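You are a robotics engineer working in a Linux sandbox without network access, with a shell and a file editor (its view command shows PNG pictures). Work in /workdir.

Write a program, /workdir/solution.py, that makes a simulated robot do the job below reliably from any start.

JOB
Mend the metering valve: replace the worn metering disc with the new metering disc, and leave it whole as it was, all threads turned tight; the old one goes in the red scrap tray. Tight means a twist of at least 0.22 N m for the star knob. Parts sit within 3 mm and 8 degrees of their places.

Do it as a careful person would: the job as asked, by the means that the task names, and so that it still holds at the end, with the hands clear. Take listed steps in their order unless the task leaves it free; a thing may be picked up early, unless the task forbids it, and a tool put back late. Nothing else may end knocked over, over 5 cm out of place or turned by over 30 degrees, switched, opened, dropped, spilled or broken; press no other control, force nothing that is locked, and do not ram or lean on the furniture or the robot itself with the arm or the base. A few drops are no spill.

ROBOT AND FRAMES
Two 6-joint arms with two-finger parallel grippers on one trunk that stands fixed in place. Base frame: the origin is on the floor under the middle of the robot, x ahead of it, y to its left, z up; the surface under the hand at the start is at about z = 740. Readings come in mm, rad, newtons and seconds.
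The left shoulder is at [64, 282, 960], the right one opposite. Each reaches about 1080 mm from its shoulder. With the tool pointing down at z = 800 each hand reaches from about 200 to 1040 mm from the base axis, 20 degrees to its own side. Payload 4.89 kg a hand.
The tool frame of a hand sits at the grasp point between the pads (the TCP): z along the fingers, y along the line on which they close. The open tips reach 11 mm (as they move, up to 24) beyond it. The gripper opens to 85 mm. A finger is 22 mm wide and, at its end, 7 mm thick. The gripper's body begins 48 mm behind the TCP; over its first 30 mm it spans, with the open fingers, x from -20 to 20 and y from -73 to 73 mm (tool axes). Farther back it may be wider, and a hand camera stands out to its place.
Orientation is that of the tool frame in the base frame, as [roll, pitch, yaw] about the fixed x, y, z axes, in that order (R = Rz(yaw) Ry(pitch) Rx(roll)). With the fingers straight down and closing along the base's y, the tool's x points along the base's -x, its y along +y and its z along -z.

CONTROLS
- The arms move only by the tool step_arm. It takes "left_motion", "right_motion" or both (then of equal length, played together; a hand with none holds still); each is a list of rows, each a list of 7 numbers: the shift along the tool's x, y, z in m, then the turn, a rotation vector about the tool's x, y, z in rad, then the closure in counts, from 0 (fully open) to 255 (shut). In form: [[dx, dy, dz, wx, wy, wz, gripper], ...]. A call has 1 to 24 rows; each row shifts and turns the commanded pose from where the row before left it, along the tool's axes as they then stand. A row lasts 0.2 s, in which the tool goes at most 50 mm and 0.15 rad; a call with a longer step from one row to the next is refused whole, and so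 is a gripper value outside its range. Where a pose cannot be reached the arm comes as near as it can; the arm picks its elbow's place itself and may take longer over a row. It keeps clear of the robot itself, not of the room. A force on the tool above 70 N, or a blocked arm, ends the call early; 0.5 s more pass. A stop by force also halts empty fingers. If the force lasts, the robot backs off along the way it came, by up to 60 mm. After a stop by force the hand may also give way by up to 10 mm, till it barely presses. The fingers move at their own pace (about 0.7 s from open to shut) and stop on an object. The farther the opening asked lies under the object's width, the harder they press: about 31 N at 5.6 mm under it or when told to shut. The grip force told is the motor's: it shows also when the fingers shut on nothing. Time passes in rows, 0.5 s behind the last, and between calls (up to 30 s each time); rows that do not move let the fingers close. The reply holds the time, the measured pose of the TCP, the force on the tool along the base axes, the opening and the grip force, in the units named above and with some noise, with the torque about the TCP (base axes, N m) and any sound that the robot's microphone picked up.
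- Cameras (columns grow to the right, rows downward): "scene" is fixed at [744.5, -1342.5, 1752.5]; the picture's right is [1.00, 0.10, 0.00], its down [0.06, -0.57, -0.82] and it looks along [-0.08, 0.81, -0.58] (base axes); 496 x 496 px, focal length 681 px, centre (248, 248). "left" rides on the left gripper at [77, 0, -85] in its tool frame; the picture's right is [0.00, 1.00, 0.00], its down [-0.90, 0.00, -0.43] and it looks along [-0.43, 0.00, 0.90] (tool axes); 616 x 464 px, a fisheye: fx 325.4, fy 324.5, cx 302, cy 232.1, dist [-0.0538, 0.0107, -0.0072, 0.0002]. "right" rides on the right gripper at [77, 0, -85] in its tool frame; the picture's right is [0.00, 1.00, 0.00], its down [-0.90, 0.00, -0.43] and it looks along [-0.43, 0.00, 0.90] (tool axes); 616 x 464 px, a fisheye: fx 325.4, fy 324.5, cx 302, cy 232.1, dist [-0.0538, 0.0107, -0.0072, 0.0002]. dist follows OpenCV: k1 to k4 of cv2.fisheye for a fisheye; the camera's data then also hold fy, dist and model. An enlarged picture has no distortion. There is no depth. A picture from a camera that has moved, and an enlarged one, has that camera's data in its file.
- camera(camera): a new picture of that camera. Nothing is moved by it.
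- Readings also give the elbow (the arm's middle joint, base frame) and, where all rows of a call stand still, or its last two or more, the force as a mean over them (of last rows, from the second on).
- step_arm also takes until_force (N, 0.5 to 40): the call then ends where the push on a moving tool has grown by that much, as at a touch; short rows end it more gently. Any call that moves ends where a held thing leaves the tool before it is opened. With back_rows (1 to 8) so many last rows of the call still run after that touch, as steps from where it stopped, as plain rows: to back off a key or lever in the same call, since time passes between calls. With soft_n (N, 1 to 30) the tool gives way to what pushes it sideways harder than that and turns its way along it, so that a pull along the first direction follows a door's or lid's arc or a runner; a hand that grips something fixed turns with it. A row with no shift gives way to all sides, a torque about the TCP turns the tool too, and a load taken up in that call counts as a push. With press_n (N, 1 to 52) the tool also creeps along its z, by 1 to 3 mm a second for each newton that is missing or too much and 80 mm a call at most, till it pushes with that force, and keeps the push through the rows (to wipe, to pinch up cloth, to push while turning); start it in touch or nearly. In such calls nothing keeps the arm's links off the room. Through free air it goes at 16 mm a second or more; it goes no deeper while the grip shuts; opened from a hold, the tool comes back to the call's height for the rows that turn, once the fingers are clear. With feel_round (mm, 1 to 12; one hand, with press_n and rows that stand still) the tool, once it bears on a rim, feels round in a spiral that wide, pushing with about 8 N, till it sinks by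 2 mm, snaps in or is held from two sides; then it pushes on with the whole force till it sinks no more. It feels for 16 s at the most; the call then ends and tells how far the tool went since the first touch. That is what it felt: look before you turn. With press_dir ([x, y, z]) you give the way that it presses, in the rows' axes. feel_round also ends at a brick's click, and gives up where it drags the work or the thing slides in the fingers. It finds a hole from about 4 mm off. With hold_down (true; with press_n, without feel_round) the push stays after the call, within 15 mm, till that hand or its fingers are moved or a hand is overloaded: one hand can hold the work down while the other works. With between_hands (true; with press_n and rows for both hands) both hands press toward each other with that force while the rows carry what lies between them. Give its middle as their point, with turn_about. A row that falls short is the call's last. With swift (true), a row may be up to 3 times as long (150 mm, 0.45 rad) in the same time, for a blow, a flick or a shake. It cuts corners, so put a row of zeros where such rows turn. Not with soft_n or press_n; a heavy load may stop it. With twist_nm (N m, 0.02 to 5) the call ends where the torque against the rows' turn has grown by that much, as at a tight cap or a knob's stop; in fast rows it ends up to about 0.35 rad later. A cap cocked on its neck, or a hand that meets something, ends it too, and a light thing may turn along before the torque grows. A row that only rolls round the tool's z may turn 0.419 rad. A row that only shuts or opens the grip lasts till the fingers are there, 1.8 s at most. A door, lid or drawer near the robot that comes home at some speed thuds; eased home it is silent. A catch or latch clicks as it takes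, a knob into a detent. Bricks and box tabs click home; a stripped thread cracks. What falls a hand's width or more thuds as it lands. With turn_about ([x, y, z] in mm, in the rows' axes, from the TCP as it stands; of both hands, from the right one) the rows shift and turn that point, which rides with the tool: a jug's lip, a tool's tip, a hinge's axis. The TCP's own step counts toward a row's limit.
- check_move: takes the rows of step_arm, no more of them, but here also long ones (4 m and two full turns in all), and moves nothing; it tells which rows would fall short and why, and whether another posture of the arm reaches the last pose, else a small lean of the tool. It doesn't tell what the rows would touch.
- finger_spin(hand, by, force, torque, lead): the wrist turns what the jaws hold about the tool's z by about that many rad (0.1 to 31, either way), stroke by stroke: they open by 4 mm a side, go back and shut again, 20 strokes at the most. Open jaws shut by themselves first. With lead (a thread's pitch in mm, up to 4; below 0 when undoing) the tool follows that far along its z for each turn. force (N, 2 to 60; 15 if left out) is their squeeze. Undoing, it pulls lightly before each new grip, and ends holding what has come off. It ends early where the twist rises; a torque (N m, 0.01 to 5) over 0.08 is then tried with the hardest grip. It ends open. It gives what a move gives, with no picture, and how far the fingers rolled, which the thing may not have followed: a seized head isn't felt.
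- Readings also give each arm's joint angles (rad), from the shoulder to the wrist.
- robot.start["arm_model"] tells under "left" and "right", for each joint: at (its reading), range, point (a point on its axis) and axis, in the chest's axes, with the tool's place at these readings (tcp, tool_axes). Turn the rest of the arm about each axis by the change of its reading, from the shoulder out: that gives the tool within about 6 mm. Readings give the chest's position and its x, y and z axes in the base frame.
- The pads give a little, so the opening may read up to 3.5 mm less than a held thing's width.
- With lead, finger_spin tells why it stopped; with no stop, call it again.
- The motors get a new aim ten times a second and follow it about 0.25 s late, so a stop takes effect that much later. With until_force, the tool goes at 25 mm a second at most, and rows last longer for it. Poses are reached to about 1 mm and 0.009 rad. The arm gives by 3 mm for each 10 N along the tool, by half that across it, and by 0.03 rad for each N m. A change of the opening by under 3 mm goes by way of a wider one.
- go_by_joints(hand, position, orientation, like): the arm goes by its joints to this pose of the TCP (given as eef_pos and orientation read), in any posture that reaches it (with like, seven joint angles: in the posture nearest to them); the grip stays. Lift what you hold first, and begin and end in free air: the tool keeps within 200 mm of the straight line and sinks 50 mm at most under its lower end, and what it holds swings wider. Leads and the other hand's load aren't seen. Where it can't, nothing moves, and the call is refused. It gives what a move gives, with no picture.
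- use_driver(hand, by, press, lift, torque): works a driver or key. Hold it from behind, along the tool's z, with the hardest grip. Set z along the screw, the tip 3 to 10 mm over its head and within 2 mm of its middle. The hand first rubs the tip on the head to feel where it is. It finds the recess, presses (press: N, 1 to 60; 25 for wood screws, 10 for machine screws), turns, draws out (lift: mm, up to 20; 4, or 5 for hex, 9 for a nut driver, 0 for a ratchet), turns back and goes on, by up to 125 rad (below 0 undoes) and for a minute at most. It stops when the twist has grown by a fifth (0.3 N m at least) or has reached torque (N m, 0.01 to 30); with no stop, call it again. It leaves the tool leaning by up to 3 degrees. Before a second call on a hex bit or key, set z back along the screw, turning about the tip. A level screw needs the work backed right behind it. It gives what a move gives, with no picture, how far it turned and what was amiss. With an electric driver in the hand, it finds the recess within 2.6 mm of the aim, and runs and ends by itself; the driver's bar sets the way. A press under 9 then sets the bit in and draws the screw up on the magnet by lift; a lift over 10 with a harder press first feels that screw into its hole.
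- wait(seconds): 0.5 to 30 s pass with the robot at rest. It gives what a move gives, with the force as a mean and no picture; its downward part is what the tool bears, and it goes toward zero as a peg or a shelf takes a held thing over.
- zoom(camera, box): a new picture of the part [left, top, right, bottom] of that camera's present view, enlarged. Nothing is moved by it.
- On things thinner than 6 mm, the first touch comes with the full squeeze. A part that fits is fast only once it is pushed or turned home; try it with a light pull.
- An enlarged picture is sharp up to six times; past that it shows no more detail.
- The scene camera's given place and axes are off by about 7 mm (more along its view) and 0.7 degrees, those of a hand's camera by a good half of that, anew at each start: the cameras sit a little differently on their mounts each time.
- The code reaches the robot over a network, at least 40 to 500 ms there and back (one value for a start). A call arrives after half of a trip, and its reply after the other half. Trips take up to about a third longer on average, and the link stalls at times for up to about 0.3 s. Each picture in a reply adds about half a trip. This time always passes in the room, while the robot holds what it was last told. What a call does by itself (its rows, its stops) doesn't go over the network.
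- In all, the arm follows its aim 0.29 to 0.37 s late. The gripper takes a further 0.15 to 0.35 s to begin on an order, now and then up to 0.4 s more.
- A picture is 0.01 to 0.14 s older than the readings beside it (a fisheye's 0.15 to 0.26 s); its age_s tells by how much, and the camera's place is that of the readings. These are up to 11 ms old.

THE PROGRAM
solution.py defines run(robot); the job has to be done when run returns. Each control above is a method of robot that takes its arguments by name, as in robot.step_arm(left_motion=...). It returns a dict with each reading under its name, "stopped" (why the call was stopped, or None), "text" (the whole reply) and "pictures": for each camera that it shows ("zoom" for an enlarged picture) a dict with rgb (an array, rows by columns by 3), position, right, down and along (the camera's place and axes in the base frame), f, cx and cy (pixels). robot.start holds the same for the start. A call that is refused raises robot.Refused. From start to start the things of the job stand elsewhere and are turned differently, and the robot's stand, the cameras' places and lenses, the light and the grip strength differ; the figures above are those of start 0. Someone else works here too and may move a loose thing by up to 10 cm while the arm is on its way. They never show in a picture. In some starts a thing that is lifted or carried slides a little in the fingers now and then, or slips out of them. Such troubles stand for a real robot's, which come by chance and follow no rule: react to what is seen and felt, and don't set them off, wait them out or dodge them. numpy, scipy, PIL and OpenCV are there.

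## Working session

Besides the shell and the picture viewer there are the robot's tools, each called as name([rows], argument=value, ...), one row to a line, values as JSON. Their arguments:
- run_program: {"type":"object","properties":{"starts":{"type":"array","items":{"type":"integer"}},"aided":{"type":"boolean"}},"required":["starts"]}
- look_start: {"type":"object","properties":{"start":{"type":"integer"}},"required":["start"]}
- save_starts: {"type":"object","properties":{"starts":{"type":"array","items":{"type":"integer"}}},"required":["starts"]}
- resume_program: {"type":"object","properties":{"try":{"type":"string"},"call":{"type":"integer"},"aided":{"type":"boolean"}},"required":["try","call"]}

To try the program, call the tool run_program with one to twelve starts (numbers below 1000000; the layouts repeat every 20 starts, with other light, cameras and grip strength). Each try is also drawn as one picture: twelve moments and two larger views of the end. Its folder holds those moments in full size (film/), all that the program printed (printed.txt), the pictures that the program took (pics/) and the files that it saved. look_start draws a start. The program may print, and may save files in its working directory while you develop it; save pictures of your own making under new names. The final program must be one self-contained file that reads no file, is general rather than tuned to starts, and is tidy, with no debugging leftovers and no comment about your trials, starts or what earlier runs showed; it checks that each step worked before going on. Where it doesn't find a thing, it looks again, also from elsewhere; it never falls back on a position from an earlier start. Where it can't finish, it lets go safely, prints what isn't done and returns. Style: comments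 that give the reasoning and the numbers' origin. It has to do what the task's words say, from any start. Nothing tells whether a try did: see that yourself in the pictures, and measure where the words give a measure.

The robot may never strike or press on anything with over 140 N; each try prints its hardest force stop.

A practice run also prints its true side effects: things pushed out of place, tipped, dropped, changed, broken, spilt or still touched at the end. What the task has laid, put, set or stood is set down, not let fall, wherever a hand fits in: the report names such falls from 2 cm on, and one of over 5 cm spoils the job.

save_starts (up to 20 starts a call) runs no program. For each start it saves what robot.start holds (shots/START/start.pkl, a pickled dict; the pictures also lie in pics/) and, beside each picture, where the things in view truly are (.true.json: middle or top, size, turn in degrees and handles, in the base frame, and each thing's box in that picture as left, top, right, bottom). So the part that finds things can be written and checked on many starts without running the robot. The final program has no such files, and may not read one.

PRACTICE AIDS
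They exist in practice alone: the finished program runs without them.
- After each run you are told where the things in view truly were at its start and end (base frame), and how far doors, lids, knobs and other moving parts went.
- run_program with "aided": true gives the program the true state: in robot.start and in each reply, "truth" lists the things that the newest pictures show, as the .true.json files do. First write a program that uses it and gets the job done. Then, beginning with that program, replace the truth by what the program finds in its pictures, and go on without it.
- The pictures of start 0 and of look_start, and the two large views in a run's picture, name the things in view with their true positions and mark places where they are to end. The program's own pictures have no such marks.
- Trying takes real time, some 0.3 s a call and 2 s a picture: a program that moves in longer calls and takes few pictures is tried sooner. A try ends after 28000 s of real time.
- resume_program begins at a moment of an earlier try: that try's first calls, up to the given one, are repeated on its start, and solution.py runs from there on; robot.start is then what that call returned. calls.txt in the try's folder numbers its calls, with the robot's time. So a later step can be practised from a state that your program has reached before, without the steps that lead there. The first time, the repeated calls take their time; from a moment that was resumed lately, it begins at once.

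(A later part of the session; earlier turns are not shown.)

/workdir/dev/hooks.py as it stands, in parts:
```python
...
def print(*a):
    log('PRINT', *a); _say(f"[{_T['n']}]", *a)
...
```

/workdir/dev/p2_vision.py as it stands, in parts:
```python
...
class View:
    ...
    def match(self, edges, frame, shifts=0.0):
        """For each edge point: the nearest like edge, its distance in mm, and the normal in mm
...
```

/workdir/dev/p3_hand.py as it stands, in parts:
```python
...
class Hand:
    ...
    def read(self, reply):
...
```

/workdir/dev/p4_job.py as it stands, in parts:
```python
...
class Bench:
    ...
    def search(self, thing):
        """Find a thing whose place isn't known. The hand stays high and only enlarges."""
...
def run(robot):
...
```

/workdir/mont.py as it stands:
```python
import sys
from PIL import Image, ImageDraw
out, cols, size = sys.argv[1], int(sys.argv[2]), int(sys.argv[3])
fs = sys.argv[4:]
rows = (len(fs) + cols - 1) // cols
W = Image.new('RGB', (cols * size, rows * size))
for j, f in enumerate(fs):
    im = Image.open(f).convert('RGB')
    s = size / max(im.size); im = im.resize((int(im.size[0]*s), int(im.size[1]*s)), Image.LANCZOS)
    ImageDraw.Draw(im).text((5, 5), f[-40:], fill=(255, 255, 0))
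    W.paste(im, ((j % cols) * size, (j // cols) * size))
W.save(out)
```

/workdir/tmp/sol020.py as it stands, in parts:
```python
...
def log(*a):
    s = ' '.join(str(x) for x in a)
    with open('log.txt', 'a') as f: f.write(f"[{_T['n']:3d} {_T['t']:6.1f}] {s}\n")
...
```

run_program(starts=[72,73,74,75,76,77,78,79,80,81,82,83])

```text
start 72: the program ran to its end; ended at 670 s after 317 calls; force stops 0; side effects: none; picture: runs/028_start72/film.png
truly, at the start (base frame, mm): new metering disc middle [494.0, 83.0, 756.0], turned -30.0 degrees; valve cover middle [642.0, 118.0, 804.0], turned -45.0 degrees; star knob middle [636.0, 113.0, 827.0], turned -45.0 degrees; scrap top [824.0, 10.0, 744.0], turned -82.0 degrees; valve leaflet middle [701.0, 329.0, 873.0], turned -42.0 degrees; red scrap tray middle [824.0, 10.0, 751.0], turned -82.0 degrees; address label middle [1019.0, -198.0, 815.0], turned -45.0 degrees
truly, at the end (base frame, mm): new metering disc middle [637.0, 113.0, 792.0], turned -43.0 degrees; valve cover middle [642.0, 119.0, 804.0], turned -46.0 degrees; star knob middle [636.0, 113.0, 827.0], turned -38.0 degrees; worn metering disc middle [824.0, 9.0, 760.0], turned -39.0 degrees; scrap top [824.0, 10.0, 744.0], turned -82.0 degrees
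truly, parts that move: door lever turns from 0 (shut) to 40 (open) degrees: -0 at the start, -0 to -0 on the way, -0 at the end; brown mailer left inner wall turns from 90 (shut) to 0 (open) degrees: 0 at the start, 0 to 0 on the way, 0 at the end; brown mailer left wall top turns from 90 (shut) to 0 (open) degrees: 0 at the start, 0 to 0 on the way, 0 at the end
The worn metering disc slipped out of the fingers; trying again.
The valve cover slipped out of the fingers; trying again.
The new disc is in, the valve is closed and the worn disc is in the scrap tray.

start 73: the program ran to its end; ended at 691 s after 277 calls; force stops 0; side effects: none; picture: runs/028_start73/film.png
truly, at the start (base frame, mm): new metering disc middle [450.0, 170.0, 756.0], turned -132.0 degrees; valve cover middle [606.0, 83.0, 804.0], turned -45.0 degrees; star knob middle [601.0, 78.0, 827.0], turned -45.0 degrees; scrap top [750.0, -58.0, 744.0], turned -73.0 degrees; valve leaflet middle [753.0, 260.0, 873.0], turned -52.0 degrees; red scrap tray middle [750.0, -58.0, 751.0], turned -73.0 degrees
truly, at the end (base frame, mm): new metering disc middle [601.0, 77.0, 792.0], turned -136.0 degrees; valve cover middle [606.0, 83.0, 804.0], turned -46.0 degrees; star knob middle [601.0, 78.0, 827.0], turned -38.0 degrees; worn metering disc middle [751.0, -57.0, 760.0], turned -45.0 degrees; scrap top [750.0, -58.0, 744.0], turned -73.0 degrees
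truly, parts that move: door lever turns from 0 (shut) to 40 (open) degrees: -0 at the start, -0 to -0 on the way, -0 at the end; brown mailer left inner wall turns from 90 (shut) to 0 (open) degrees: 0 at the start, 0 to 0 on the way, 0 at the end; brown mailer left wall top turns from 90 (shut) to 0 (open) degrees: 0 at the start, 0 to 0 on the way, 0 at the end
The valve cover slipped out of the fingers; trying again.
The new disc is in, the valve is closed and the worn disc is in the scrap tray.

start 74: the program ran to its end; ended at 552 s after 278 calls; force stops 0; side effects: none; picture: runs/028_start74/film.png
truly, at the start (base frame, mm): new metering disc middle [395.0, 186.0, 756.0], turned -56.0 degrees; valve cover middle [438.0, -20.0, 804.0], turned -90.0 degrees; star knob middle [430.0, -20.0, 827.0], turned -90.0 degrees; scrap top [348.0, -210.0, 744.0], turned -123.0 degrees; address label middle [481.0, -510.0, 815.0], turned -90.0 degrees; label feeder middle [526.0, -510.0, 777.0], turned -90.0 degrees; valve leaflet middle [631.0, -59.0, 873.0], turned -92.0 degrees; red scrap tray middle [348.0, -210.0, 751.0], turned -123.0 degrees
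truly, at the end (base frame, mm): new metering disc middle [430.0, -20.0, 792.0], turned -43.0 degrees; valve cover middle [438.0, -20.0, 804.0], turned -90.0 degrees; star knob middle [430.0, -20.0, 827.0], turned -85.0 degrees; worn metering disc middle [351.0, -209.0, 760.0], turned -90.0 degrees; scrap top [348.0, -210.0, 744.0], turned -123.0 degrees; address label middle [481.0, -510.0, 815.0], turned -90.0 degrees; label feeder middle [526.0, -510.0, 777.0], turned -90.0 degrees; brown mailer left inner wall middle [340.0, -611.0, 741.0], turned to 0.0 degrees (shut 90.0, open 0.0); brown mailer left wall top middle [340.0, -645.0, 741.0], turned to 0.0 degrees (shut 90.0, open 0.0); brown mailer left back ear middle [427.0, -690.0, 741.0], turned to 0.0 degrees (shut 90.0, open 0.0); brown mailer left outer wall middle [340.0, -680.0, 741.0], turned to -0.0 degrees (shut 90.0, open 0.0); brown mailer left lid wing middle [515.0, -700.0, 741.0], turned to 0.0 degrees (shut 90.0, open 0.0); brown mailer left front ear middle [254.0, -690.0, 741.0], turned to -0.0 degrees (shut 90.0, open 0.0); brown mailer back wall middle [428.0, -800.0, 741.0], turned to -0.0 degrees (shut 90.0, open 0.0); brown mailer middle [340.0, -800.0, 741.0], turned -90.0 degrees; brown mailer lid middle [515.0, -800.0, 741.0], turned to -0.0 degrees (shut 90.0, open 0.0)
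truly, parts that move: brown mailer left inner wall turns from 90 (shut) to 0 (open) degrees: 0 at the start, 0 to 0 on the way, 0 at the end; brown mailer left wall top turns from 90 (shut) to 0 (open) degrees: 0 at the start, 0 to 0 on the way, 0 at the end; brown mailer left back ear turns from 90 (shut) to 0 (open) degrees: 0 at the start, 0 to 0 on the way, 0 at the end; brown mailer left outer wall turns from 90 (shut) to 0 (open) degrees: -0 at the start, -0 to -0 on the way, -0 at the end; brown mailer left lid wing turns from 90 (shut) to 0 (open) degrees: 0 at the start, 0 to 0 on the way, 0 at the end; brown mailer left front ear turns from 90 (shut) to 0 (open) degrees: -0 at the start, -0 to -0 on the way, -0 at the end; brown mailer back wall turns from 90 (shut) to 0 (open) degrees: -0 at the start, -0 to -0 on the way, -0 at the end; brown mailer lid turns from 90 (shut) to 0 (open) degrees: -0 at the start, -0 to -0 on the way, -0 at the end
The new disc is in, the valve is closed and the worn disc is in the scrap tray.

start 75: the program ran to its end; ended at 596 s after 274 calls; force stops 0; side effects: none; picture: runs/028_start75/film.png
truly, at the start (base frame, mm): new metering disc middle [444.0, 210.0, 756.0], turned 41.0 degrees; valve cover middle [438.0, -20.0, 804.0], turned -90.0 degrees; star knob middle [430.0, -20.0, 827.0], turned -90.0 degrees; scrap top [394.0, -203.0, 744.0], turned -66.0 degrees; valve leaflet middle [624.0, -5.0, 873.0], turned -88.0 degrees; red scrap tray middle [394.0, -203.0, 751.0], turned -66.0 degrees; address label middle [481.0, -510.0, 815.0], turned -90.0 degrees; label feeder middle [526.0, -510.0, 777.0], turned -90.0 degrees
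truly, at the end (base frame, mm): new metering disc middle [430.0, -20.0, 792.0], turned 44.0 degrees; valve cover middle [437.0, -20.0, 804.0], turned -90.0 degrees; star knob middle [430.0, -20.0, 827.0], turned -26.0 degrees; worn metering disc middle [394.0, -204.0, 760.0], turned -90.0 degrees; scrap top [394.0, -203.0, 744.0], turned -66.0 degrees; address label middle [481.0, -510.0, 815.0], turned -90.0 degrees; label feeder middle [526.0, -510.0, 777.0], turned -90.0 degrees; brown mailer left inner wall middle [340.0, -611.0, 741.0], turned to 0.0 degrees (shut 90.0, open 0.0); brown mailer left wall top middle [340.0, -645.0, 741.0], turned to 0.0 degrees (shut 90.0, open 0.0); brown mailer left back ear middle [427.0, -690.0, 741.0], turned to 0.0 degrees (shut 90.0, open 0.0); brown mailer left outer wall middle [340.0, -680.0, 741.0], turned to -0.0 degrees (shut 90.0, open 0.0); brown mailer left lid wing middle [515.0, -700.0, 741.0], turned to 0.0 degrees (shut 90.0, open 0.0); brown mailer left front ear middle [253.0, -690.0, 741.0], turned to -0.0 degrees (shut 90.0, open 0.0); brown mailer back wall middle [428.0, -800.0, 741.0], turned to -0.0 degrees (shut 90.0, open 0.0); brown mailer middle [340.0, -800.0, 741.0], turned -90.0 degrees; brown mailer lid middle [514.0, -800.0, 741.0], turned to -0.0 degrees (shut 90.0, open 0.0)
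truly, parts that move: brown mailer left inner wall turns from 90 (shut) to 0 (open) degrees: 0 at the start, 0 to 0 on the way, 0 at the end; brown mailer left lid wing turns from 90 (shut) to 0 (open) degrees: 0 at the start, 0 to 0 on the way, 0 at the end; brown mailer lid turns from 90 (shut) to 0 (open) degrees: -0 at the start, -0 to -0 on the way, -0 at the end; brown mailer left wall top turns from 90 (shut) to 0 (open) degrees: 0 at the start, 0 to 0 on the way, 0 at the end; brown mailer left back ear turns from 90 (shut) to 0 (open) degrees: 0 at the start, 0 to 0 on the way, 0 at the end; brown mailer left outer wall turns from 90 (shut) to 0 (open) degrees: -0 at the start, -0 to -0 on the way, -0 at the end; brown mailer left front ear turns from 90 (shut) to 0 (open) degrees: -0 at the start, -0 to -0 on the way, -0 at the end; brown mailer back wall turns from 90 (shut) to 0 (open) degrees: -0 at the start, -0 to -0 on the way, -0 at the end
The new disc is in, the valve is closed and the worn disc is in the scrap tray.

start 76: the program ran to its end; ended at 589 s after 290 calls; force stops 0; side effects: none; picture: runs/028_start76/film.png
truly, at the start (base frame, mm): new metering disc middle [309.0, 180.0, 756.0], turned -62.0 degrees; valve cover middle [438.0, -20.0, 804.0], turned -90.0 degrees; star knob middle [430.0, -20.0, 827.0], turned -90.0 degrees; scrap top [369.0, -221.0, 744.0], turned -92.0 degrees; valve leaflet middle [737.0, 30.0, 873.0], turned -85.0 degrees; address label middle [481.0, -510.0, 815.0], turned -90.0 degrees; label feeder middle [526.0, -510.0, 777.0], turned -90.0 degrees; door lever middle [922.0, 512.0, 1021.0], turned to -0.0 degrees (shut 0.0, open 40.0); red scrap tray middle [369.0,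 -221.0, 751.0], turned -92.0 degrees
truly, at the end (base frame, mm): new metering disc middle [430.0, -19.0, 792.0], turned -43.0 degrees; valve cover middle [437.0, -20.0, 804.0], turned -89.0 degrees; star knob middle [430.0, -20.0, 827.0], turned 32.0 degrees; worn metering disc middle [369.0, -221.0, 760.0], turned -90.0 degrees; scrap top [369.0, -221.0, 744.0], turned -92.0 degrees; address label middle [481.0, -510.0, 815.0], turned -90.0 degrees; label feeder middle [526.0, -510.0, 777.0], turned -90.0 degrees; brown mailer left inner wall middle [340.0, -611.0, 741.0], turned to 0.0 degrees (shut 90.0, open 0.0); brown mailer left wall top middle [340.0, -645.0, 741.0], turned to 0.0 degrees (shut 90.0, open 0.0); brown mailer left back ear middle [427.0, -690.0, 741.0], turned to 0.0 degrees (shut 90.0, open 0.0); brown mailer left outer wall middle [340.0, -680.0, 741.0], turned to -0.0 degrees (shut 90.0, open 0.0); brown mailer left lid wing middle [515.0, -700.0, 741.0], turned to 0.0 degrees (shut 90.0, open 0.0); brown mailer left front ear middle [254.0, -690.0, 741.0], turned to -0.0 degrees (shut 90.0, open 0.0); brown mailer back wall middle [428.0, -800.0, 741.0], turned to -0.0 degrees (shut 90.0, open 0.0); brown mailer middle [340.0, -800.0, 741.0], turned -90.0 degrees; brown mailer lid middle [515.0, -800.0, 741.0], turned to -0.0 degrees (shut 90.0, open 0.0)
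truly, parts that move: door lever turns from 0 (shut) to 40 (open) degrees: -0 at the start, -0 to -0 on the way, -0 at the end; brown mailer left inner wall turns from 90 (shut) to 0 (open) degrees: 0 at the start, 0 to 0 on the way, 0 at the end; brown mailer left wall top turns from 90 (shut) to 0 (open) degrees: 0 at the start, 0 to 0 on the way, 0 at the end; brown mailer left back ear turns from 90 (shut) to 0 (open) degrees: 0 at the start, 0 to 0 on the way, 0 at the end; brown mailer left outer wall turns from 90 (shut) to 0 (open) degrees: -0 at the start, -0 to -0 on the way, -0 at the end; brown mailer left lid wing turns from 90 (shut) to 0 (open) degrees: 0 at the start, 0 to 0 on the way, 0 at the end; brown mailer back wall turns from 90 (shut) to 0 (open) degrees: -0 at the start, -0 to -0 on the way, -0 at the end; brown mailer lid turns from 90 (shut) to 0 (open) degrees: -0 at the start, -0 to -0 on the way, -0 at the end
The new metering disc is no longer where it was; trying again.
The new disc is in, the valve is closed and the worn disc is in the scrap tray.

start 77: the program ran to its end; ended at 565 s after 274 calls; force stops 0; side effects: none; picture: runs/028_start77/film.png
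truly, at the start (base frame, mm): new metering disc middle [468.0, 162.0, 756.0], turned 13.0 degrees; valve cover middle [438.0, -20.0, 804.0], turned -90.0 degrees; star knob middle [430.0, -20.0, 827.0], turned -90.0 degrees; scrap top [461.0, -192.0, 744.0], turned -75.0 degrees; valve leaflet middle [669.0, -20.0, 873.0], turned -89.0 degrees; red scrap tray middle [461.0, -192.0, 751.0], turned -75.0 degrees; address label middle [481.0, -510.0, 815.0], turned -90.0 degrees; label feeder middle [526.0, -510.0, 777.0], turned -90.0 degrees; door lever middle [922.0, 511.0, 1021.0], turned to -0.0 degrees (shut 0.0, open 40.0)
truly, at the end (base frame, mm): new metering disc middle [430.0, -20.0, 792.0], turned -1.0 degrees; valve cover middle [437.0, -20.0, 804.0], turned -90.0 degrees; star knob middle [430.0, -20.0, 827.0], turned -23.0 degrees; worn metering disc middle [461.0, -192.0, 760.0], turned -90.0 degrees; scrap top [461.0, -192.0, 744.0], turned -75.0 degrees; address label middle [481.0, -510.0, 815.0], turned -90.0 degrees; label feeder middle [526.0, -510.0, 777.0], turned -90.0 degrees; brown mailer left inner wall middle [340.0, -611.0, 741.0], turned to 0.0 degrees (shut 90.0, open 0.0); brown mailer left wall top middle [340.0, -645.0, 741.0], turned to 0.0 degrees (shut 90.0, open 0.0); brown mailer left back ear middle [427.0, -690.0, 741.0], turned to 0.0 degrees (shut 90.0, open 0.0); brown mailer left outer wall middle [340.0, -680.0, 741.0], turned to -0.0 degrees (shut 90.0, open 0.0); brown mailer left lid wing middle [515.0, -700.0, 741.0], turned to 0.0 degrees (shut 90.0, open 0.0); brown mailer left front ear middle [253.0, -690.0, 741.0], turned to -0.0 degrees (shut 90.0, open 0.0); brown mailer back wall middle [428.0, -800.0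, 741.0], turned to -0.0 degrees (shut 90.0, open 0.0); brown mailer middle [340.0, -800.0, 741.0], turned -90.0 degrees; brown mailer lid middle [514.0, -800.0, 741.0], turned to -0.0 degrees (shut 90.0, open 0.0)
truly, parts that move: door lever turns from 0 (shut) to 40 (open) degrees: -0 at the start, -0 to -0 on the way, -0 at the end; brown mailer left inner wall turns from 90 (shut) to 0 (open) degrees: 0 at the start, 0 to 0 on the way, 0 at the end; brown mailer left wall top turns from 90 (shut) to 0 (open) degrees: 0 at the start, 0 to 0 on the way, 0 at the end; brown mailer left back ear turns from 90 (shut) to 0 (open) degrees: 0 at the start, 0 to 0 on the way, 0 at the end; brown mailer left outer wall turns from 90 (shut) to 0 (open) degrees: -0 at the start, -0 to -0 on the way, -0 at the end; brown mailer left lid wing turns from 90 (shut) to 0 (open) degrees: 0 at the start, 0 to 0 on the way, 0 at the end; brown mailer left front ear turns from 90 (shut) to 0 (open) degrees: -0 at the start, -0 to -0 on the way, -0 at the end; brown mailer back wall turns from 90 (shut) to 0 (open) degrees: -0 at the start, -0 to -0 on the way, -0 at the end
The new disc is in, the valve is closed and the worn disc is in the scrap tray.

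start 78: the program ran to its end; ended at 578 s after 290 calls; force stops 0; side effects: none; picture: runs/028_start78/film.png
truly, at the start (base frame, mm): new metering disc middle [464.0, 217.0, 756.0], turned 21.0 degrees; valve cover middle [438.0, -20.0, 804.0], turned -90.0 degrees; star knob middle [430.0, -20.0, 827.0], turned -90.0 degrees; scrap top [424.0, -221.0, 744.0], turned -86.0 degrees; label feeder middle [526.0, -510.0, 777.0], turned -90.0 degrees; address label middle [481.0, -510.0, 815.0], turned -90.0 degrees; valve leaflet middle [729.0, -20.0, 873.0], turned -100.0 degrees; red scrap tray middle [424.0, -221.0, 751.0], turned -86.0 degrees
truly, at the end (base frame, mm): new metering disc middle [430.0, -20.0, 792.0], turned -2.0 degrees; valve cover middle [437.0, -20.0, 804.0], turned -90.0 degrees; star knob middle [430.0, -20.0, 827.0], turned 34.0 degrees; worn metering disc middle [427.0, -222.0, 760.0], turned -90.0 degrees; scrap top [424.0, -221.0, 744.0], turned -86.0 degrees; address label middle [481.0, -510.0, 815.0], turned -90.0 degrees; label feeder middle [526.0, -510.0, 777.0], turned -90.0 degrees; brown mailer left inner wall middle [340.0, -611.0, 741.0], turned to 0.0 degrees (shut 90.0, open 0.0); brown mailer left wall top middle [340.0, -645.0, 741.0], turned to 0.0 degrees (shut 90.0, open 0.0); brown mailer left back ear middle [427.0, -690.0, 741.0], turned to 0.0 degrees (shut 90.0, open 0.0); brown mailer left outer wall middle [340.0, -680.0, 741.0], turned to -0.0 degrees (shut 90.0, open 0.0); brown mailer left lid wing middle [515.0, -700.0, 741.0], turned to 0.0 degrees (shut 90.0, open 0.0); brown mailer left front ear middle [254.0, -690.0, 741.0], turned to -0.0 degrees (shut 90.0,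 open 0.0); brown mailer back wall middle [428.0, -800.0, 741.0], turned to -0.0 degrees (shut 90.0, open 0.0); brown mailer middle [340.0, -800.0, 741.0], turned -90.0 degrees; brown mailer lid middle [515.0, -800.0, 741.0], turned to -0.0 degrees (shut 90.0, open 0.0)
truly, parts that move: brown mailer left inner wall turns from 90 (shut) to 0 (open) degrees: 0 at the start, 0 to 0 on the way, 0 at the end; brown mailer left wall top turns from 90 (shut) to 0 (open) degrees: 0 at the start, 0 to 0 on the way, 0 at the end; brown mailer left back ear turns from 90 (shut) to 0 (open) degrees: 0 at the start, 0 to 0 on the way, 0 at the end; brown mailer left outer wall turns from 90 (shut) to 0 (open) degrees: -0 at the start, -0 to -0 on the way, -0 at the end; brown mailer left lid wing turns from 90 (shut) to 0 (open) degrees: 0 at the start, 0 to 0 on the way, 0 at the end; brown mailer back wall turns from 90 (shut) to 0 (open) degrees: -0 at the start, -0 to -0 on the way, -0 at the end; brown mailer lid turns from 90 (shut) to 0 (open) degrees: -0 at the start, -0 to -0 on the way, -0 at the end; brown mailer left front ear turns from 90 (shut) to 0 (open) degrees: -0 at the start, -0 to -0 on the way, -0 at the end
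The new metering disc is no longer where it was; trying again.
The new disc is in, the valve is closed and the worn disc is in the scrap tray.

start 79: the program ran to its end; ended at 599 s after 291 calls; force stops 0; side effects: none; picture: runs/028_start79/film.png
truly, at the start (base frame, mm): new metering disc middle [426.0, 194.0, 756.0], turned -117.0 degrees; valve cover middle [606.0, 12.0, 804.0], turned -45.0 degrees; star knob middle [601.0, 7.0, 827.0], turned -45.0 degrees; scrap top [743.0, -101.0, 744.0], turned -52.0 degrees; red scrap tray middle [743.0, -101.0, 751.0], turned -52.0 degrees; valve leaflet middle [777.0, 176.0, 873.0], turned -48.0 degrees; address label middle [983.0, -304.0, 815.0], turned -45.0 degrees; label feeder middle [1015.0, -272.0, 777.0], turned -45.0 degrees; door lever middle [573.0, 731.0, 1021.0], turned to -0.0 degrees (shut 0.0, open 40.0)
truly, at the end (base frame, mm): new metering disc middle [601.0, 7.0, 792.0], turned -134.0 degrees; valve cover middle [607.0, 12.0, 804.0], turned -45.0 degrees; star knob middle [601.0, 7.0, 827.0], turned 82.0 degrees; worn metering disc middle [740.0, -103.0, 760.0], turned -45.0 degrees; scrap top [743.0, -101.0, 744.0], turned -52.0 degrees; door lever middle [573.0, 731.0, 1021.0], turned to -0.0 degrees (shut 0.0, open 40.0); door middle [369.0, 935.0, 999.0], turned to 0.0 degrees (shut 0.0, open 100.0)
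truly, parts that move: door lever turns from 0 (shut) to 40 (open) degrees: -0 at the start, -0 to -0 on the way, -0 at the end; door turns from 0 (shut) to 100 (open) degrees: 0 at the start, 0 to 0 on the way, 0 at the end; brown mailer left inner wall turns from 90 (shut) to 0 (open) degrees: 0 at the start, 0 to 0 on the way, 0 at the end
The star knob slipped out of the fingers; trying again.
The arm was stopped: stopped in row 3 (right hand): the held thing left the tool; the commanded pose is now the measured one; trying again.
The new disc is in, the valve is closed and the worn disc is in the scrap tray.

start 80: the program ran to its end; ended at 614 s after 278 calls; force stops 0; side effects: none; picture: runs/028_start80/film.png
truly, at the start (base frame, mm): new metering disc middle [628.0, 136.0, 756.0], turned -163.0 degrees; valve cover middle [606.0, 12.0, 804.0], turned -45.0 degrees; star knob middle [601.0, 7.0, 827.0], turned -45.0 degrees; scrap top [727.0, -131.0, 744.0], turned -64.0 degrees; valve leaflet middle [835.0, 194.0, 873.0], turned -51.0 degrees; red scrap tray middle [727.0, -131.0, 751.0], turned -64.0 degrees
truly, at the end (base frame, mm): new metering disc middle [601.0, 7.0, 792.0], turned 179.0 degrees; valve cover middle [606.0, 12.0, 804.0], turned -44.0 degrees; star knob middle [601.0, 7.0, 827.0], turned -43.0 degrees; worn metering disc middle [728.0, -131.0, 760.0], turned -45.0 degrees; scrap top [727.0, -131.0, 744.0], turned -64.0 degrees; door middle [369.0, 935.0, 999.0], turned to 0.0 degrees (shut 0.0, open 100.0)
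truly, parts that move: door turns from 0 (shut) to 100 (open) degrees: 0 at the start, 0 to 0 on the way, 0 at the end; door lever turns from 0 (shut) to 40 (open) degrees: -0 at the start, -0 to -0 on the way, -0 at the end; brown mailer left inner wall turns from 90 (shut) to 0 (open) degrees: 0 at the start, 0 to 0 on the way, 0 at the end; brown mailer left wall top turns from 90 (shut) to 0 (open) degrees: 0 at the start, 0 to 0 on the way, 0 at the end
The new disc is in, the valve is closed and the worn disc is in the scrap tray.

start 81: the program ran to its end; ended at 647 s after 286 calls; force stops 0; side effects: none; picture: runs/028_start81/film.png
truly, at the start (base frame, mm): new metering disc middle [524.0, 140.0, 756.0], turned 166.0 degrees; valve cover middle [606.0, 12.0, 804.0], turned -45.0 degrees; star knob middle [601.0, 7.0, 827.0], turned -45.0 degrees; scrap top [766.0, -94.0, 744.0], turned -70.0 degrees; valve leaflet middle [781.0, 183.0, 873.0], turned -46.0 degrees; address label middle [983.0, -304.0, 815.0], turned -45.0 degrees; red scrap tray middle [766.0, -94.0, 751.0], turned -70.0 degrees
truly, at the end (base frame, mm): new metering disc middle [601.0, 7.0, 792.0], turned -169.0 degrees; valve cover middle [607.0, 12.0, 804.0], turned -45.0 degrees; star knob middle [601.0, 7.0, 827.0], turned -40.0 degrees; worn metering disc middle [767.0, -94.0, 760.0], turned -45.0 degrees; scrap top [766.0, -94.0, 744.0], turned -70.0 degrees; door middle [369.0, 935.0, 999.0], turned to 0.0 degrees (shut 0.0, open 100.0)
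truly, parts that move: door turns from 0 (shut) to 100 (open) degrees: 0 at the start, 0 to 0 on the way, 0 at the end; door lever turns from 0 (shut) to 40 (open) degrees: -0 at the start, -0 to -0 on the way, -0 at the end; brown mailer left inner wall turns from 90 (shut) to 0 (open) degrees: 0 at the start, 0 to 0 on the way, 0 at the end
The new disc is in, the valve is closed and the worn disc is in the scrap tray.

start 82: the program ran to its end; ended at 534 s after 274 calls; force stops 0; side effects: none; picture: runs/028_start82/film.png
truly, at the start (base frame, mm): new metering disc middle [475.0, 144.0, 756.0], turned 0.0 degrees; valve cover middle [606.0, 12.0, 804.0], turned -45.0 degrees; star knob middle [601.0, 7.0, 827.0], turned -45.0 degrees; scrap top [728.0, -130.0, 744.0], turned -61.0 degrees; valve leaflet middle [818.0, 147.0, 873.0], turned -53.0 degrees; red scrap tray middle [728.0, -130.0, 751.0], turned -61.0 degrees
truly, at the end (base frame, mm): new metering disc middle [601.0, 7.0, 792.0], turned -2.0 degrees; valve cover middle [606.0, 13.0, 804.0], turned -45.0 degrees; star knob middle [601.0, 7.0, 827.0], turned -48.0 degrees; worn metering disc middle [728.0, -130.0, 760.0], turned -45.0 degrees; scrap top [728.0, -130.0, 744.0], turned -61.0 degrees; door middle [369.0, 935.0, 999.0], turned to 0.0 degrees (shut 0.0, open 100.0)
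truly, parts that move: door turns from 0 (shut) to 100 (open) degrees: 0 at the start, 0 to 0 on the way, 0 at the end; door lever turns from 0 (shut) to 40 (open) degrees: -0 at the start, -0 to -0 on the way, -0 at the end; brown mailer left inner wall turns from 90 (shut) to 0 (open) degrees: 0 at the start, 0 to 0 on the way, 0 at the end; brown mailer left wall top turns from 90 (shut) to 0 (open) degrees: 0 at the start, 0 to 0 on the way, 0 at the end
The new disc is in, the valve is closed and the worn disc is in the scrap tray.

start 83: the program ran to its end; ended at 553 s after 278 calls; force stops 0; side effects: none; picture: runs/028_start83/film.png
truly, at the start (base frame, mm): new metering disc middle [561.0, 165.0, 756.0], turned 145.0 degrees; valve cover middle [488.0, 30.0, 804.0], turned -90.0 degrees; star knob middle [480.0, 30.0, 827.0], turned -90.0 degrees; scrap top [505.0, -174.0, 744.0], turned -95.0 degrees; valve leaflet middle [758.0, -5.0, 873.0], turned -84.0 degrees; address label middle [531.0, -460.0, 815.0], turned -90.0 degrees; label feeder middle [576.0, -460.0, 777.0], turned -90.0 degrees; red scrap tray middle [505.0, -174.0, 751.0], turned -95.0 degrees
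truly, at the end (base frame, mm): new metering disc middle [480.0, 30.0, 792.0], turned 133.0 degrees; valve cover middle [487.0, 30.0, 804.0], turned -90.0 degrees; star knob middle [480.0, 30.0, 827.0], turned -90.0 degrees; worn metering disc middle [507.0, -175.0, 760.0], turned -90.0 degrees; scrap top [505.0, -174.0, 744.0], turned -95.0 degrees; address label middle [531.0, -460.0, 815.0], turned -90.0 degrees; brown mailer left inner wall middle [390.0, -561.0, 741.0], turned to 0.0 degrees (shut 90.0, open 0.0); brown mailer left wall top middle [390.0, -595.0, 741.0], turned to 0.0 degrees (shut 90.0, open 0.0); brown mailer left outer wall middle [390.0, -630.0, 741.0], turned to -0.0 degrees (shut 90.0, open 0.0); brown mailer left back ear middle [477.0, -640.0, 741.0], turned to 0.0 degrees (shut 90.0, open 0.0); label feeder middle [576.0, -460.0, 777.0], turned -90.0 degrees; brown mailer left front ear middle [303.0, -640.0, 741.0], turned to -0.0 degrees (shut 90.0, open 0.0); brown mailer left lid wing middle [565.0, -650.0, 741.0], turned to 0.0 degrees (shut 90.0, open 0.0); brown mailer middle [390.0, -750.0, 741.0], turned -90.0 degrees; brown mailer back wall middle [478.0, -750.0, 741.0], turned to -0.0 degrees (shut 90.0, open 0.0); brown mailer front wall middle [302.0, -750.0, 741.0], turned to 0.0 degrees (shut 90.0, open 0.0)
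truly, parts that move: brown mailer left inner wall turns from 90 (shut) to 0 (open) degrees: 0 at the start, 0 to 0 on the way, 0 at the end; brown mailer left wall top turns from 90 (shut) to 0 (open) degrees: 0 at the start, 0 to 0 on the way, 0 at the end; brown mailer left outer wall turns from 90 (shut) to 0 (open) degrees: -0 at the start, -0 to -0 on the way, -0 at the end; brown mailer left back ear turns from 90 (shut) to 0 (open) degrees: 0 at the start, 0 to 0 on the way, 0 at the end; brown mailer left front ear turns from 90 (shut) to 0 (open) degrees: -0 at the start, -0 to -0 on the way, -0 at the end; brown mailer left lid wing turns from 90 (shut) to 0 (open) degrees: 0 at the start, 0 to 0 on the way, 0 at the end; brown mailer back wall turns from 90 (shut) to 0 (open) degrees: -0 at the start, -0 to -0 on the way, -0 at the end; brown mailer front wall turns from 90 (shut) to 0 (open) degrees: 0 at the start, 0 to 0 on the way, 0 at the end
The new disc is in, the valve is closed and the worn disc is in the scrap tray.
```

```bash
cd /workdir; ls runs/028_start81 ; ls runs/028_start81/pics | grep png | tr '\n' ' '; echo; sed -n 136,215p runs/028_start81/calls.txt | cut -c1-110 | grep -v check_move
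```

```text
calls.txt
film
film.png
pics
printed.txt
solution.py
000_left.png 000_right.png 000_scene.png 001_left.png 002_zoom.png 003_zoom.png 004_right.png 006_zoom.png 007_zoom.png 015_right.png 019_zoom.png 023_zoom.png 028_zoom.png 032_zoom.png 035_right.png 036_zoom.png 040_right.png 041_zoom.png 046_zoom.png 049_zoom.png 053_zoom.png 102_zoom.png 106_zoom.png 109_zoom.png 112_zoom.png 116_zoom.png 128_zoom.png 131_zoom.png 135_zoom.png 138_zoom.png 141_zoom.png 144_zoom.png 148_zoom.png 155_right.png 161_zoom.png 164_zoom.png 167_zoom.png 170_zoom.png 174_zoom.png 177_zoom.png 180_zoom.png 187_zoom.png 196_zoom.png 199_zoom.png 202_zoom.png 206_zoom.png 209_zoom.png 215_zoom.png 230_zoom.png 238_zoom.png 241_zoom.png 244_zoom.png 247_zoom.png 250_zoom.png 257_zoom.png 266_zoom.png 269_zoom.png 272_zoom.png 314_zoom.png 317_zoom.png 320_zoom.png 323_zoom.png 326_zoom.png 329_zoom.png 
136 282.2 s zoom
138 285.8 s step_arm
139 286.0 s zoom
141 292.1 s step_arm
142 292.2 s zoom
144 295.9 s step_arm
145 296.0 s zoom
147 300.6 s step_arm
148 300.8 s zoom
149 304.3 s step_arm
150 306.1 s step_arm
151 307.7 s step_arm
153 311.5 s step_arm
154 311.6 s zoom
155 313.9 s step_arm
156 315.5 s step_arm
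157 319.0 s step_arm
158 324.3 s step_arm
159 327.1 s step_arm
161 330.2 s step_arm
162 330.4 s zoom
164 334.1 s step_arm
165 334.2 s zoom
167 338.8 s step_arm
168 339.0 s zoom
170 342.6 s step_arm
171 342.8 s zoom
173 348.2 s step_arm
174 348.3 s zoom
175 351.9 s step_arm
176 354.1 s step_arm
177 355.7 s step_arm
179 359.5 s step_arm
180 359.6 s zoom
181 362.2 s step_arm
182 363.8 s step_arm
183 368.9 s step_arm
184 386.3 s step_arm
185 387.6 s step_arm
186 405.0 s step_arm
187 406.3 s step_arm
188 412.2 s step_arm
189 413.5 s step_arm
190 419.8 s step_arm
191 422.4 s step_arm
192 422.6 s zoom
193 425.1 s step_arm
194 426.7 s step_arm
195 432.7 s step_arm
196 435.5 s step_arm
198 438.8 s step_arm
199 438.9 s zoom
201 442.6 s step_arm
202 442.7 s zoom
204 448.9 s step_arm
205 449.1 s zoom
207 452.7 s step_arm
208 452.8 s zoom
210 456.4 s step_arm
211 456.6 s zoom
212 459.9 s step_arm
213 462.3 s step_arm
214 463.9 s step_arm
```

```bash
cd /workdir/runs/028_start81/pics; python /workdir/mont.py /workdir/tmp/m1.png 3 440 187_zoom.png 196_zoom.png 199_zoom.png 215_zoom.png 230_zoom.png 238_zoom.png
```

```text
(no output)
```

View /workdir/tmp/m1.png

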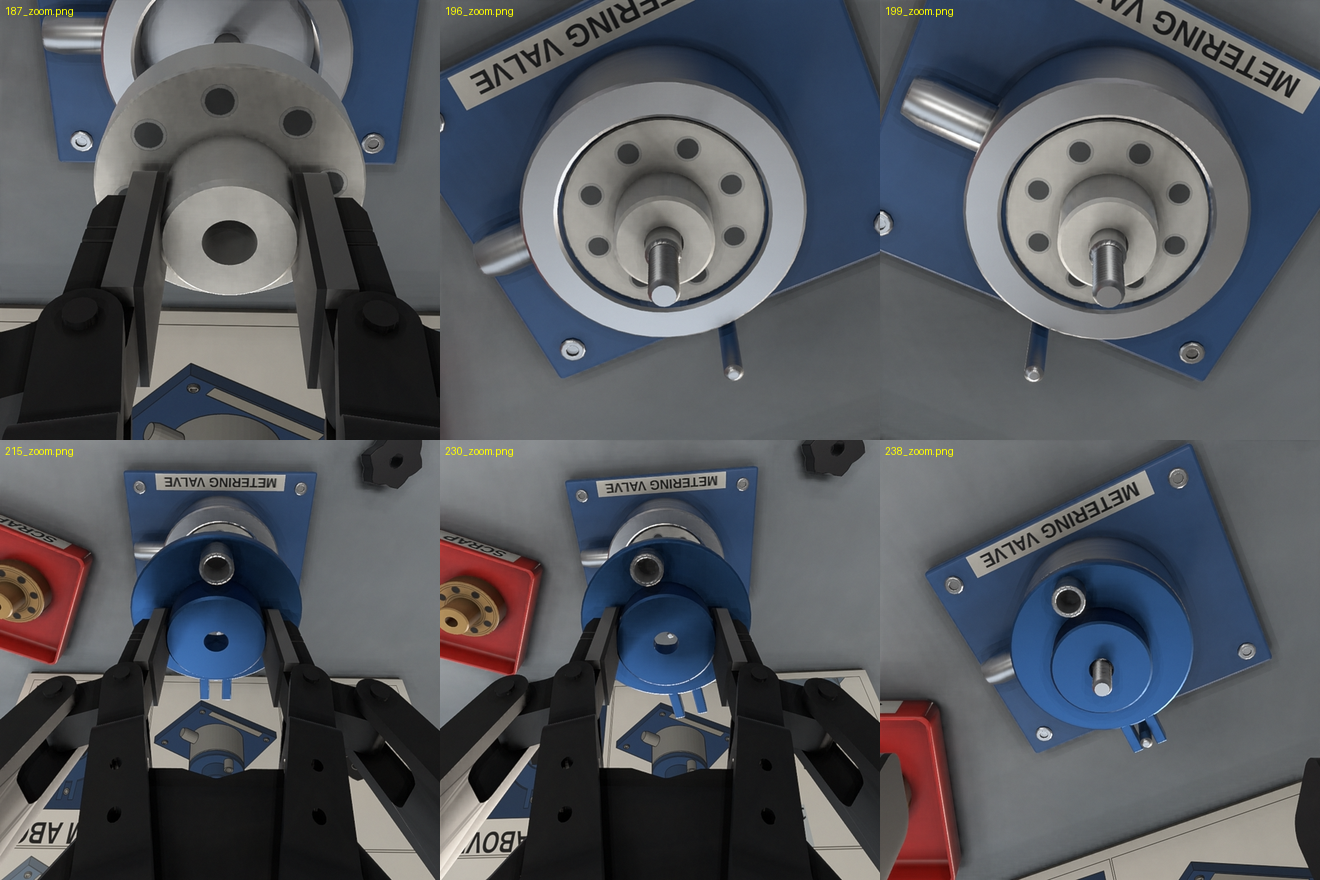

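```bash
cd /workdir; cat > tmp/fr.py <<'EOF'
import glob,re,numpy as np,collections
n=collections.Counter(); 
for f in sorted(glob.glob('runs/02[3-7]*/log.txt')):
    L=open(f).read().split('\n'); run=f.split('/')[1]; part=None; ev=[]; last=0; prev=None
    for l in L:
        m=re.search(r'> bring (.*)',l)
        if m: part=m.group(1)
        if '< measure_hold' in l: ev=[]; hold=l
        t=re.match(r'\[ *\d+ +([\d.]+)\]',l)
        p=re.search(r' p\[([^\]]*)\]',l)
        if p:
            p=np.array(eval(p.group(1))); t=float(t.group(1))
            if 'feel_round' in l: ev.append((prev,p,t-last))
            prev=p; last=t
        m=re.search(r'< slide_down (\w+) part at (.*)',l)
        if m:
            n[part,len(ev)]+=1; at=np.array(eval(m.group(2)))
            if ev and 'knob' not in part: print(run[:3]+run[9:],part[:9],m.group(1),at,[f'{a[2]-prev[2]+at[2]:.0f}>{b[2]-prev[2]+at[2]:.0f} d{np.round(b-a,1)[:2].tolist()} {d:.0f}s' for a,b,d in ev])
print(sorted(n.items()))
EOF
python tmp/fr.py
```

```text
02340 new meter True [-0.1 -0.1 35.9] ['75>36 d[-0.8, -1.3] 6s']
02343 new meter True [ 0.6  0.3 35.6] ['73>36 d[0.2, 0.3] 5s']
02452 new meter True [ 0.   1.1 35.9] ['60>36 d[-0.9, -0.5] 8s']
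02459 new meter True [ 0.  -1.  36.9] ['76>37 d[-0.1, -1.5] 6s']
02517 new meter True [-0.6  0.2 38.2] ['64>38 d[-1.3, 0.4] 6s']
02517 valve cov True [-0.7  0.7 50. ] ['57>50 d[0.3, 1.0] 18s']
02550 new meter True [ 0.4 -0.2 35.2] ['75>35 d[1.8, 0.0] 22s']
02553 new meter True [-0.3  0.6 35.5] ['59>36 d[-0.8, -0.3] 9s']
02555 new meter True [ 0.5 -0.3 36.2] ['59>36 d[0.8, -0.4] 8s']
02556 new meter True [-0.1 -1.2 35.4] ['73>35 d[-0.3, -0.9] 11s']
02556 valve cov True [ 0.4 -1.5 50.9] ['67>51 d[-0.7, -1.6] 5s']
02557 new meter True [-0.3  0.8 36.1] ['75>36 d[0.7, 1.1] 5s']
02557 valve cov True [-0.3  0.4 51.4] ['67>51 d[1.0, 0.7] 6s']
02611 new meter True [-0.7  1.2 35.8] ['75>36 d[-1.3, 1.1] 7s']
02612 new meter True [-0.1 -0.1 35.9] ['74>36 d[0.6, 0.3] 22s']
02612 valve cov True [-1.1 -0.1 55.8] ['68>56 d[0.4, -0.7] 3s']
02761 new meter True [-0.1  1.1 35.8] ['75>36 d[-1.7, 0.1] 7s']
02762 new meter True [ 1.4  1.6 36.3] ['75>36 d[-0.3, 1.8] 8s']
02762 valve cov True [ 0.9  1.6 52.1] ['75>52 d[0.0, 1.3] 5s']
02763 new meter True [ 0.4  1.3 35.3] ['73>35 d[-0.4, 0.7] 11s']
02763 valve cov True [ 0.1  1.1 51. ] ['67>51 d[-0.5, 1.8] 5s']
02764 new meter True [ 0.4  1.2 35.6] ['74>36 d[0.6, 1.1] 13s']
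02765 new meter True [ 0.5  1.3 34.9] ['74>35 d[-0.1, 0.4] 21s']
02767 new meter True [ 0.7 -0.6 36.1] ['75>36 d[-1.2, -0.3] 6s']
02767 valve cov True [ 0.7 -0.9 51.9] ['68>52 d[1.1, 0.9] 4s']
[(('new metering disc', 0), 18), (('new metering disc', 1), 18), (('star knob', 0), 24), (('star knob', 1), 9), (('valve cover', 0), 28), (('valve cover', 1), 7)]
```

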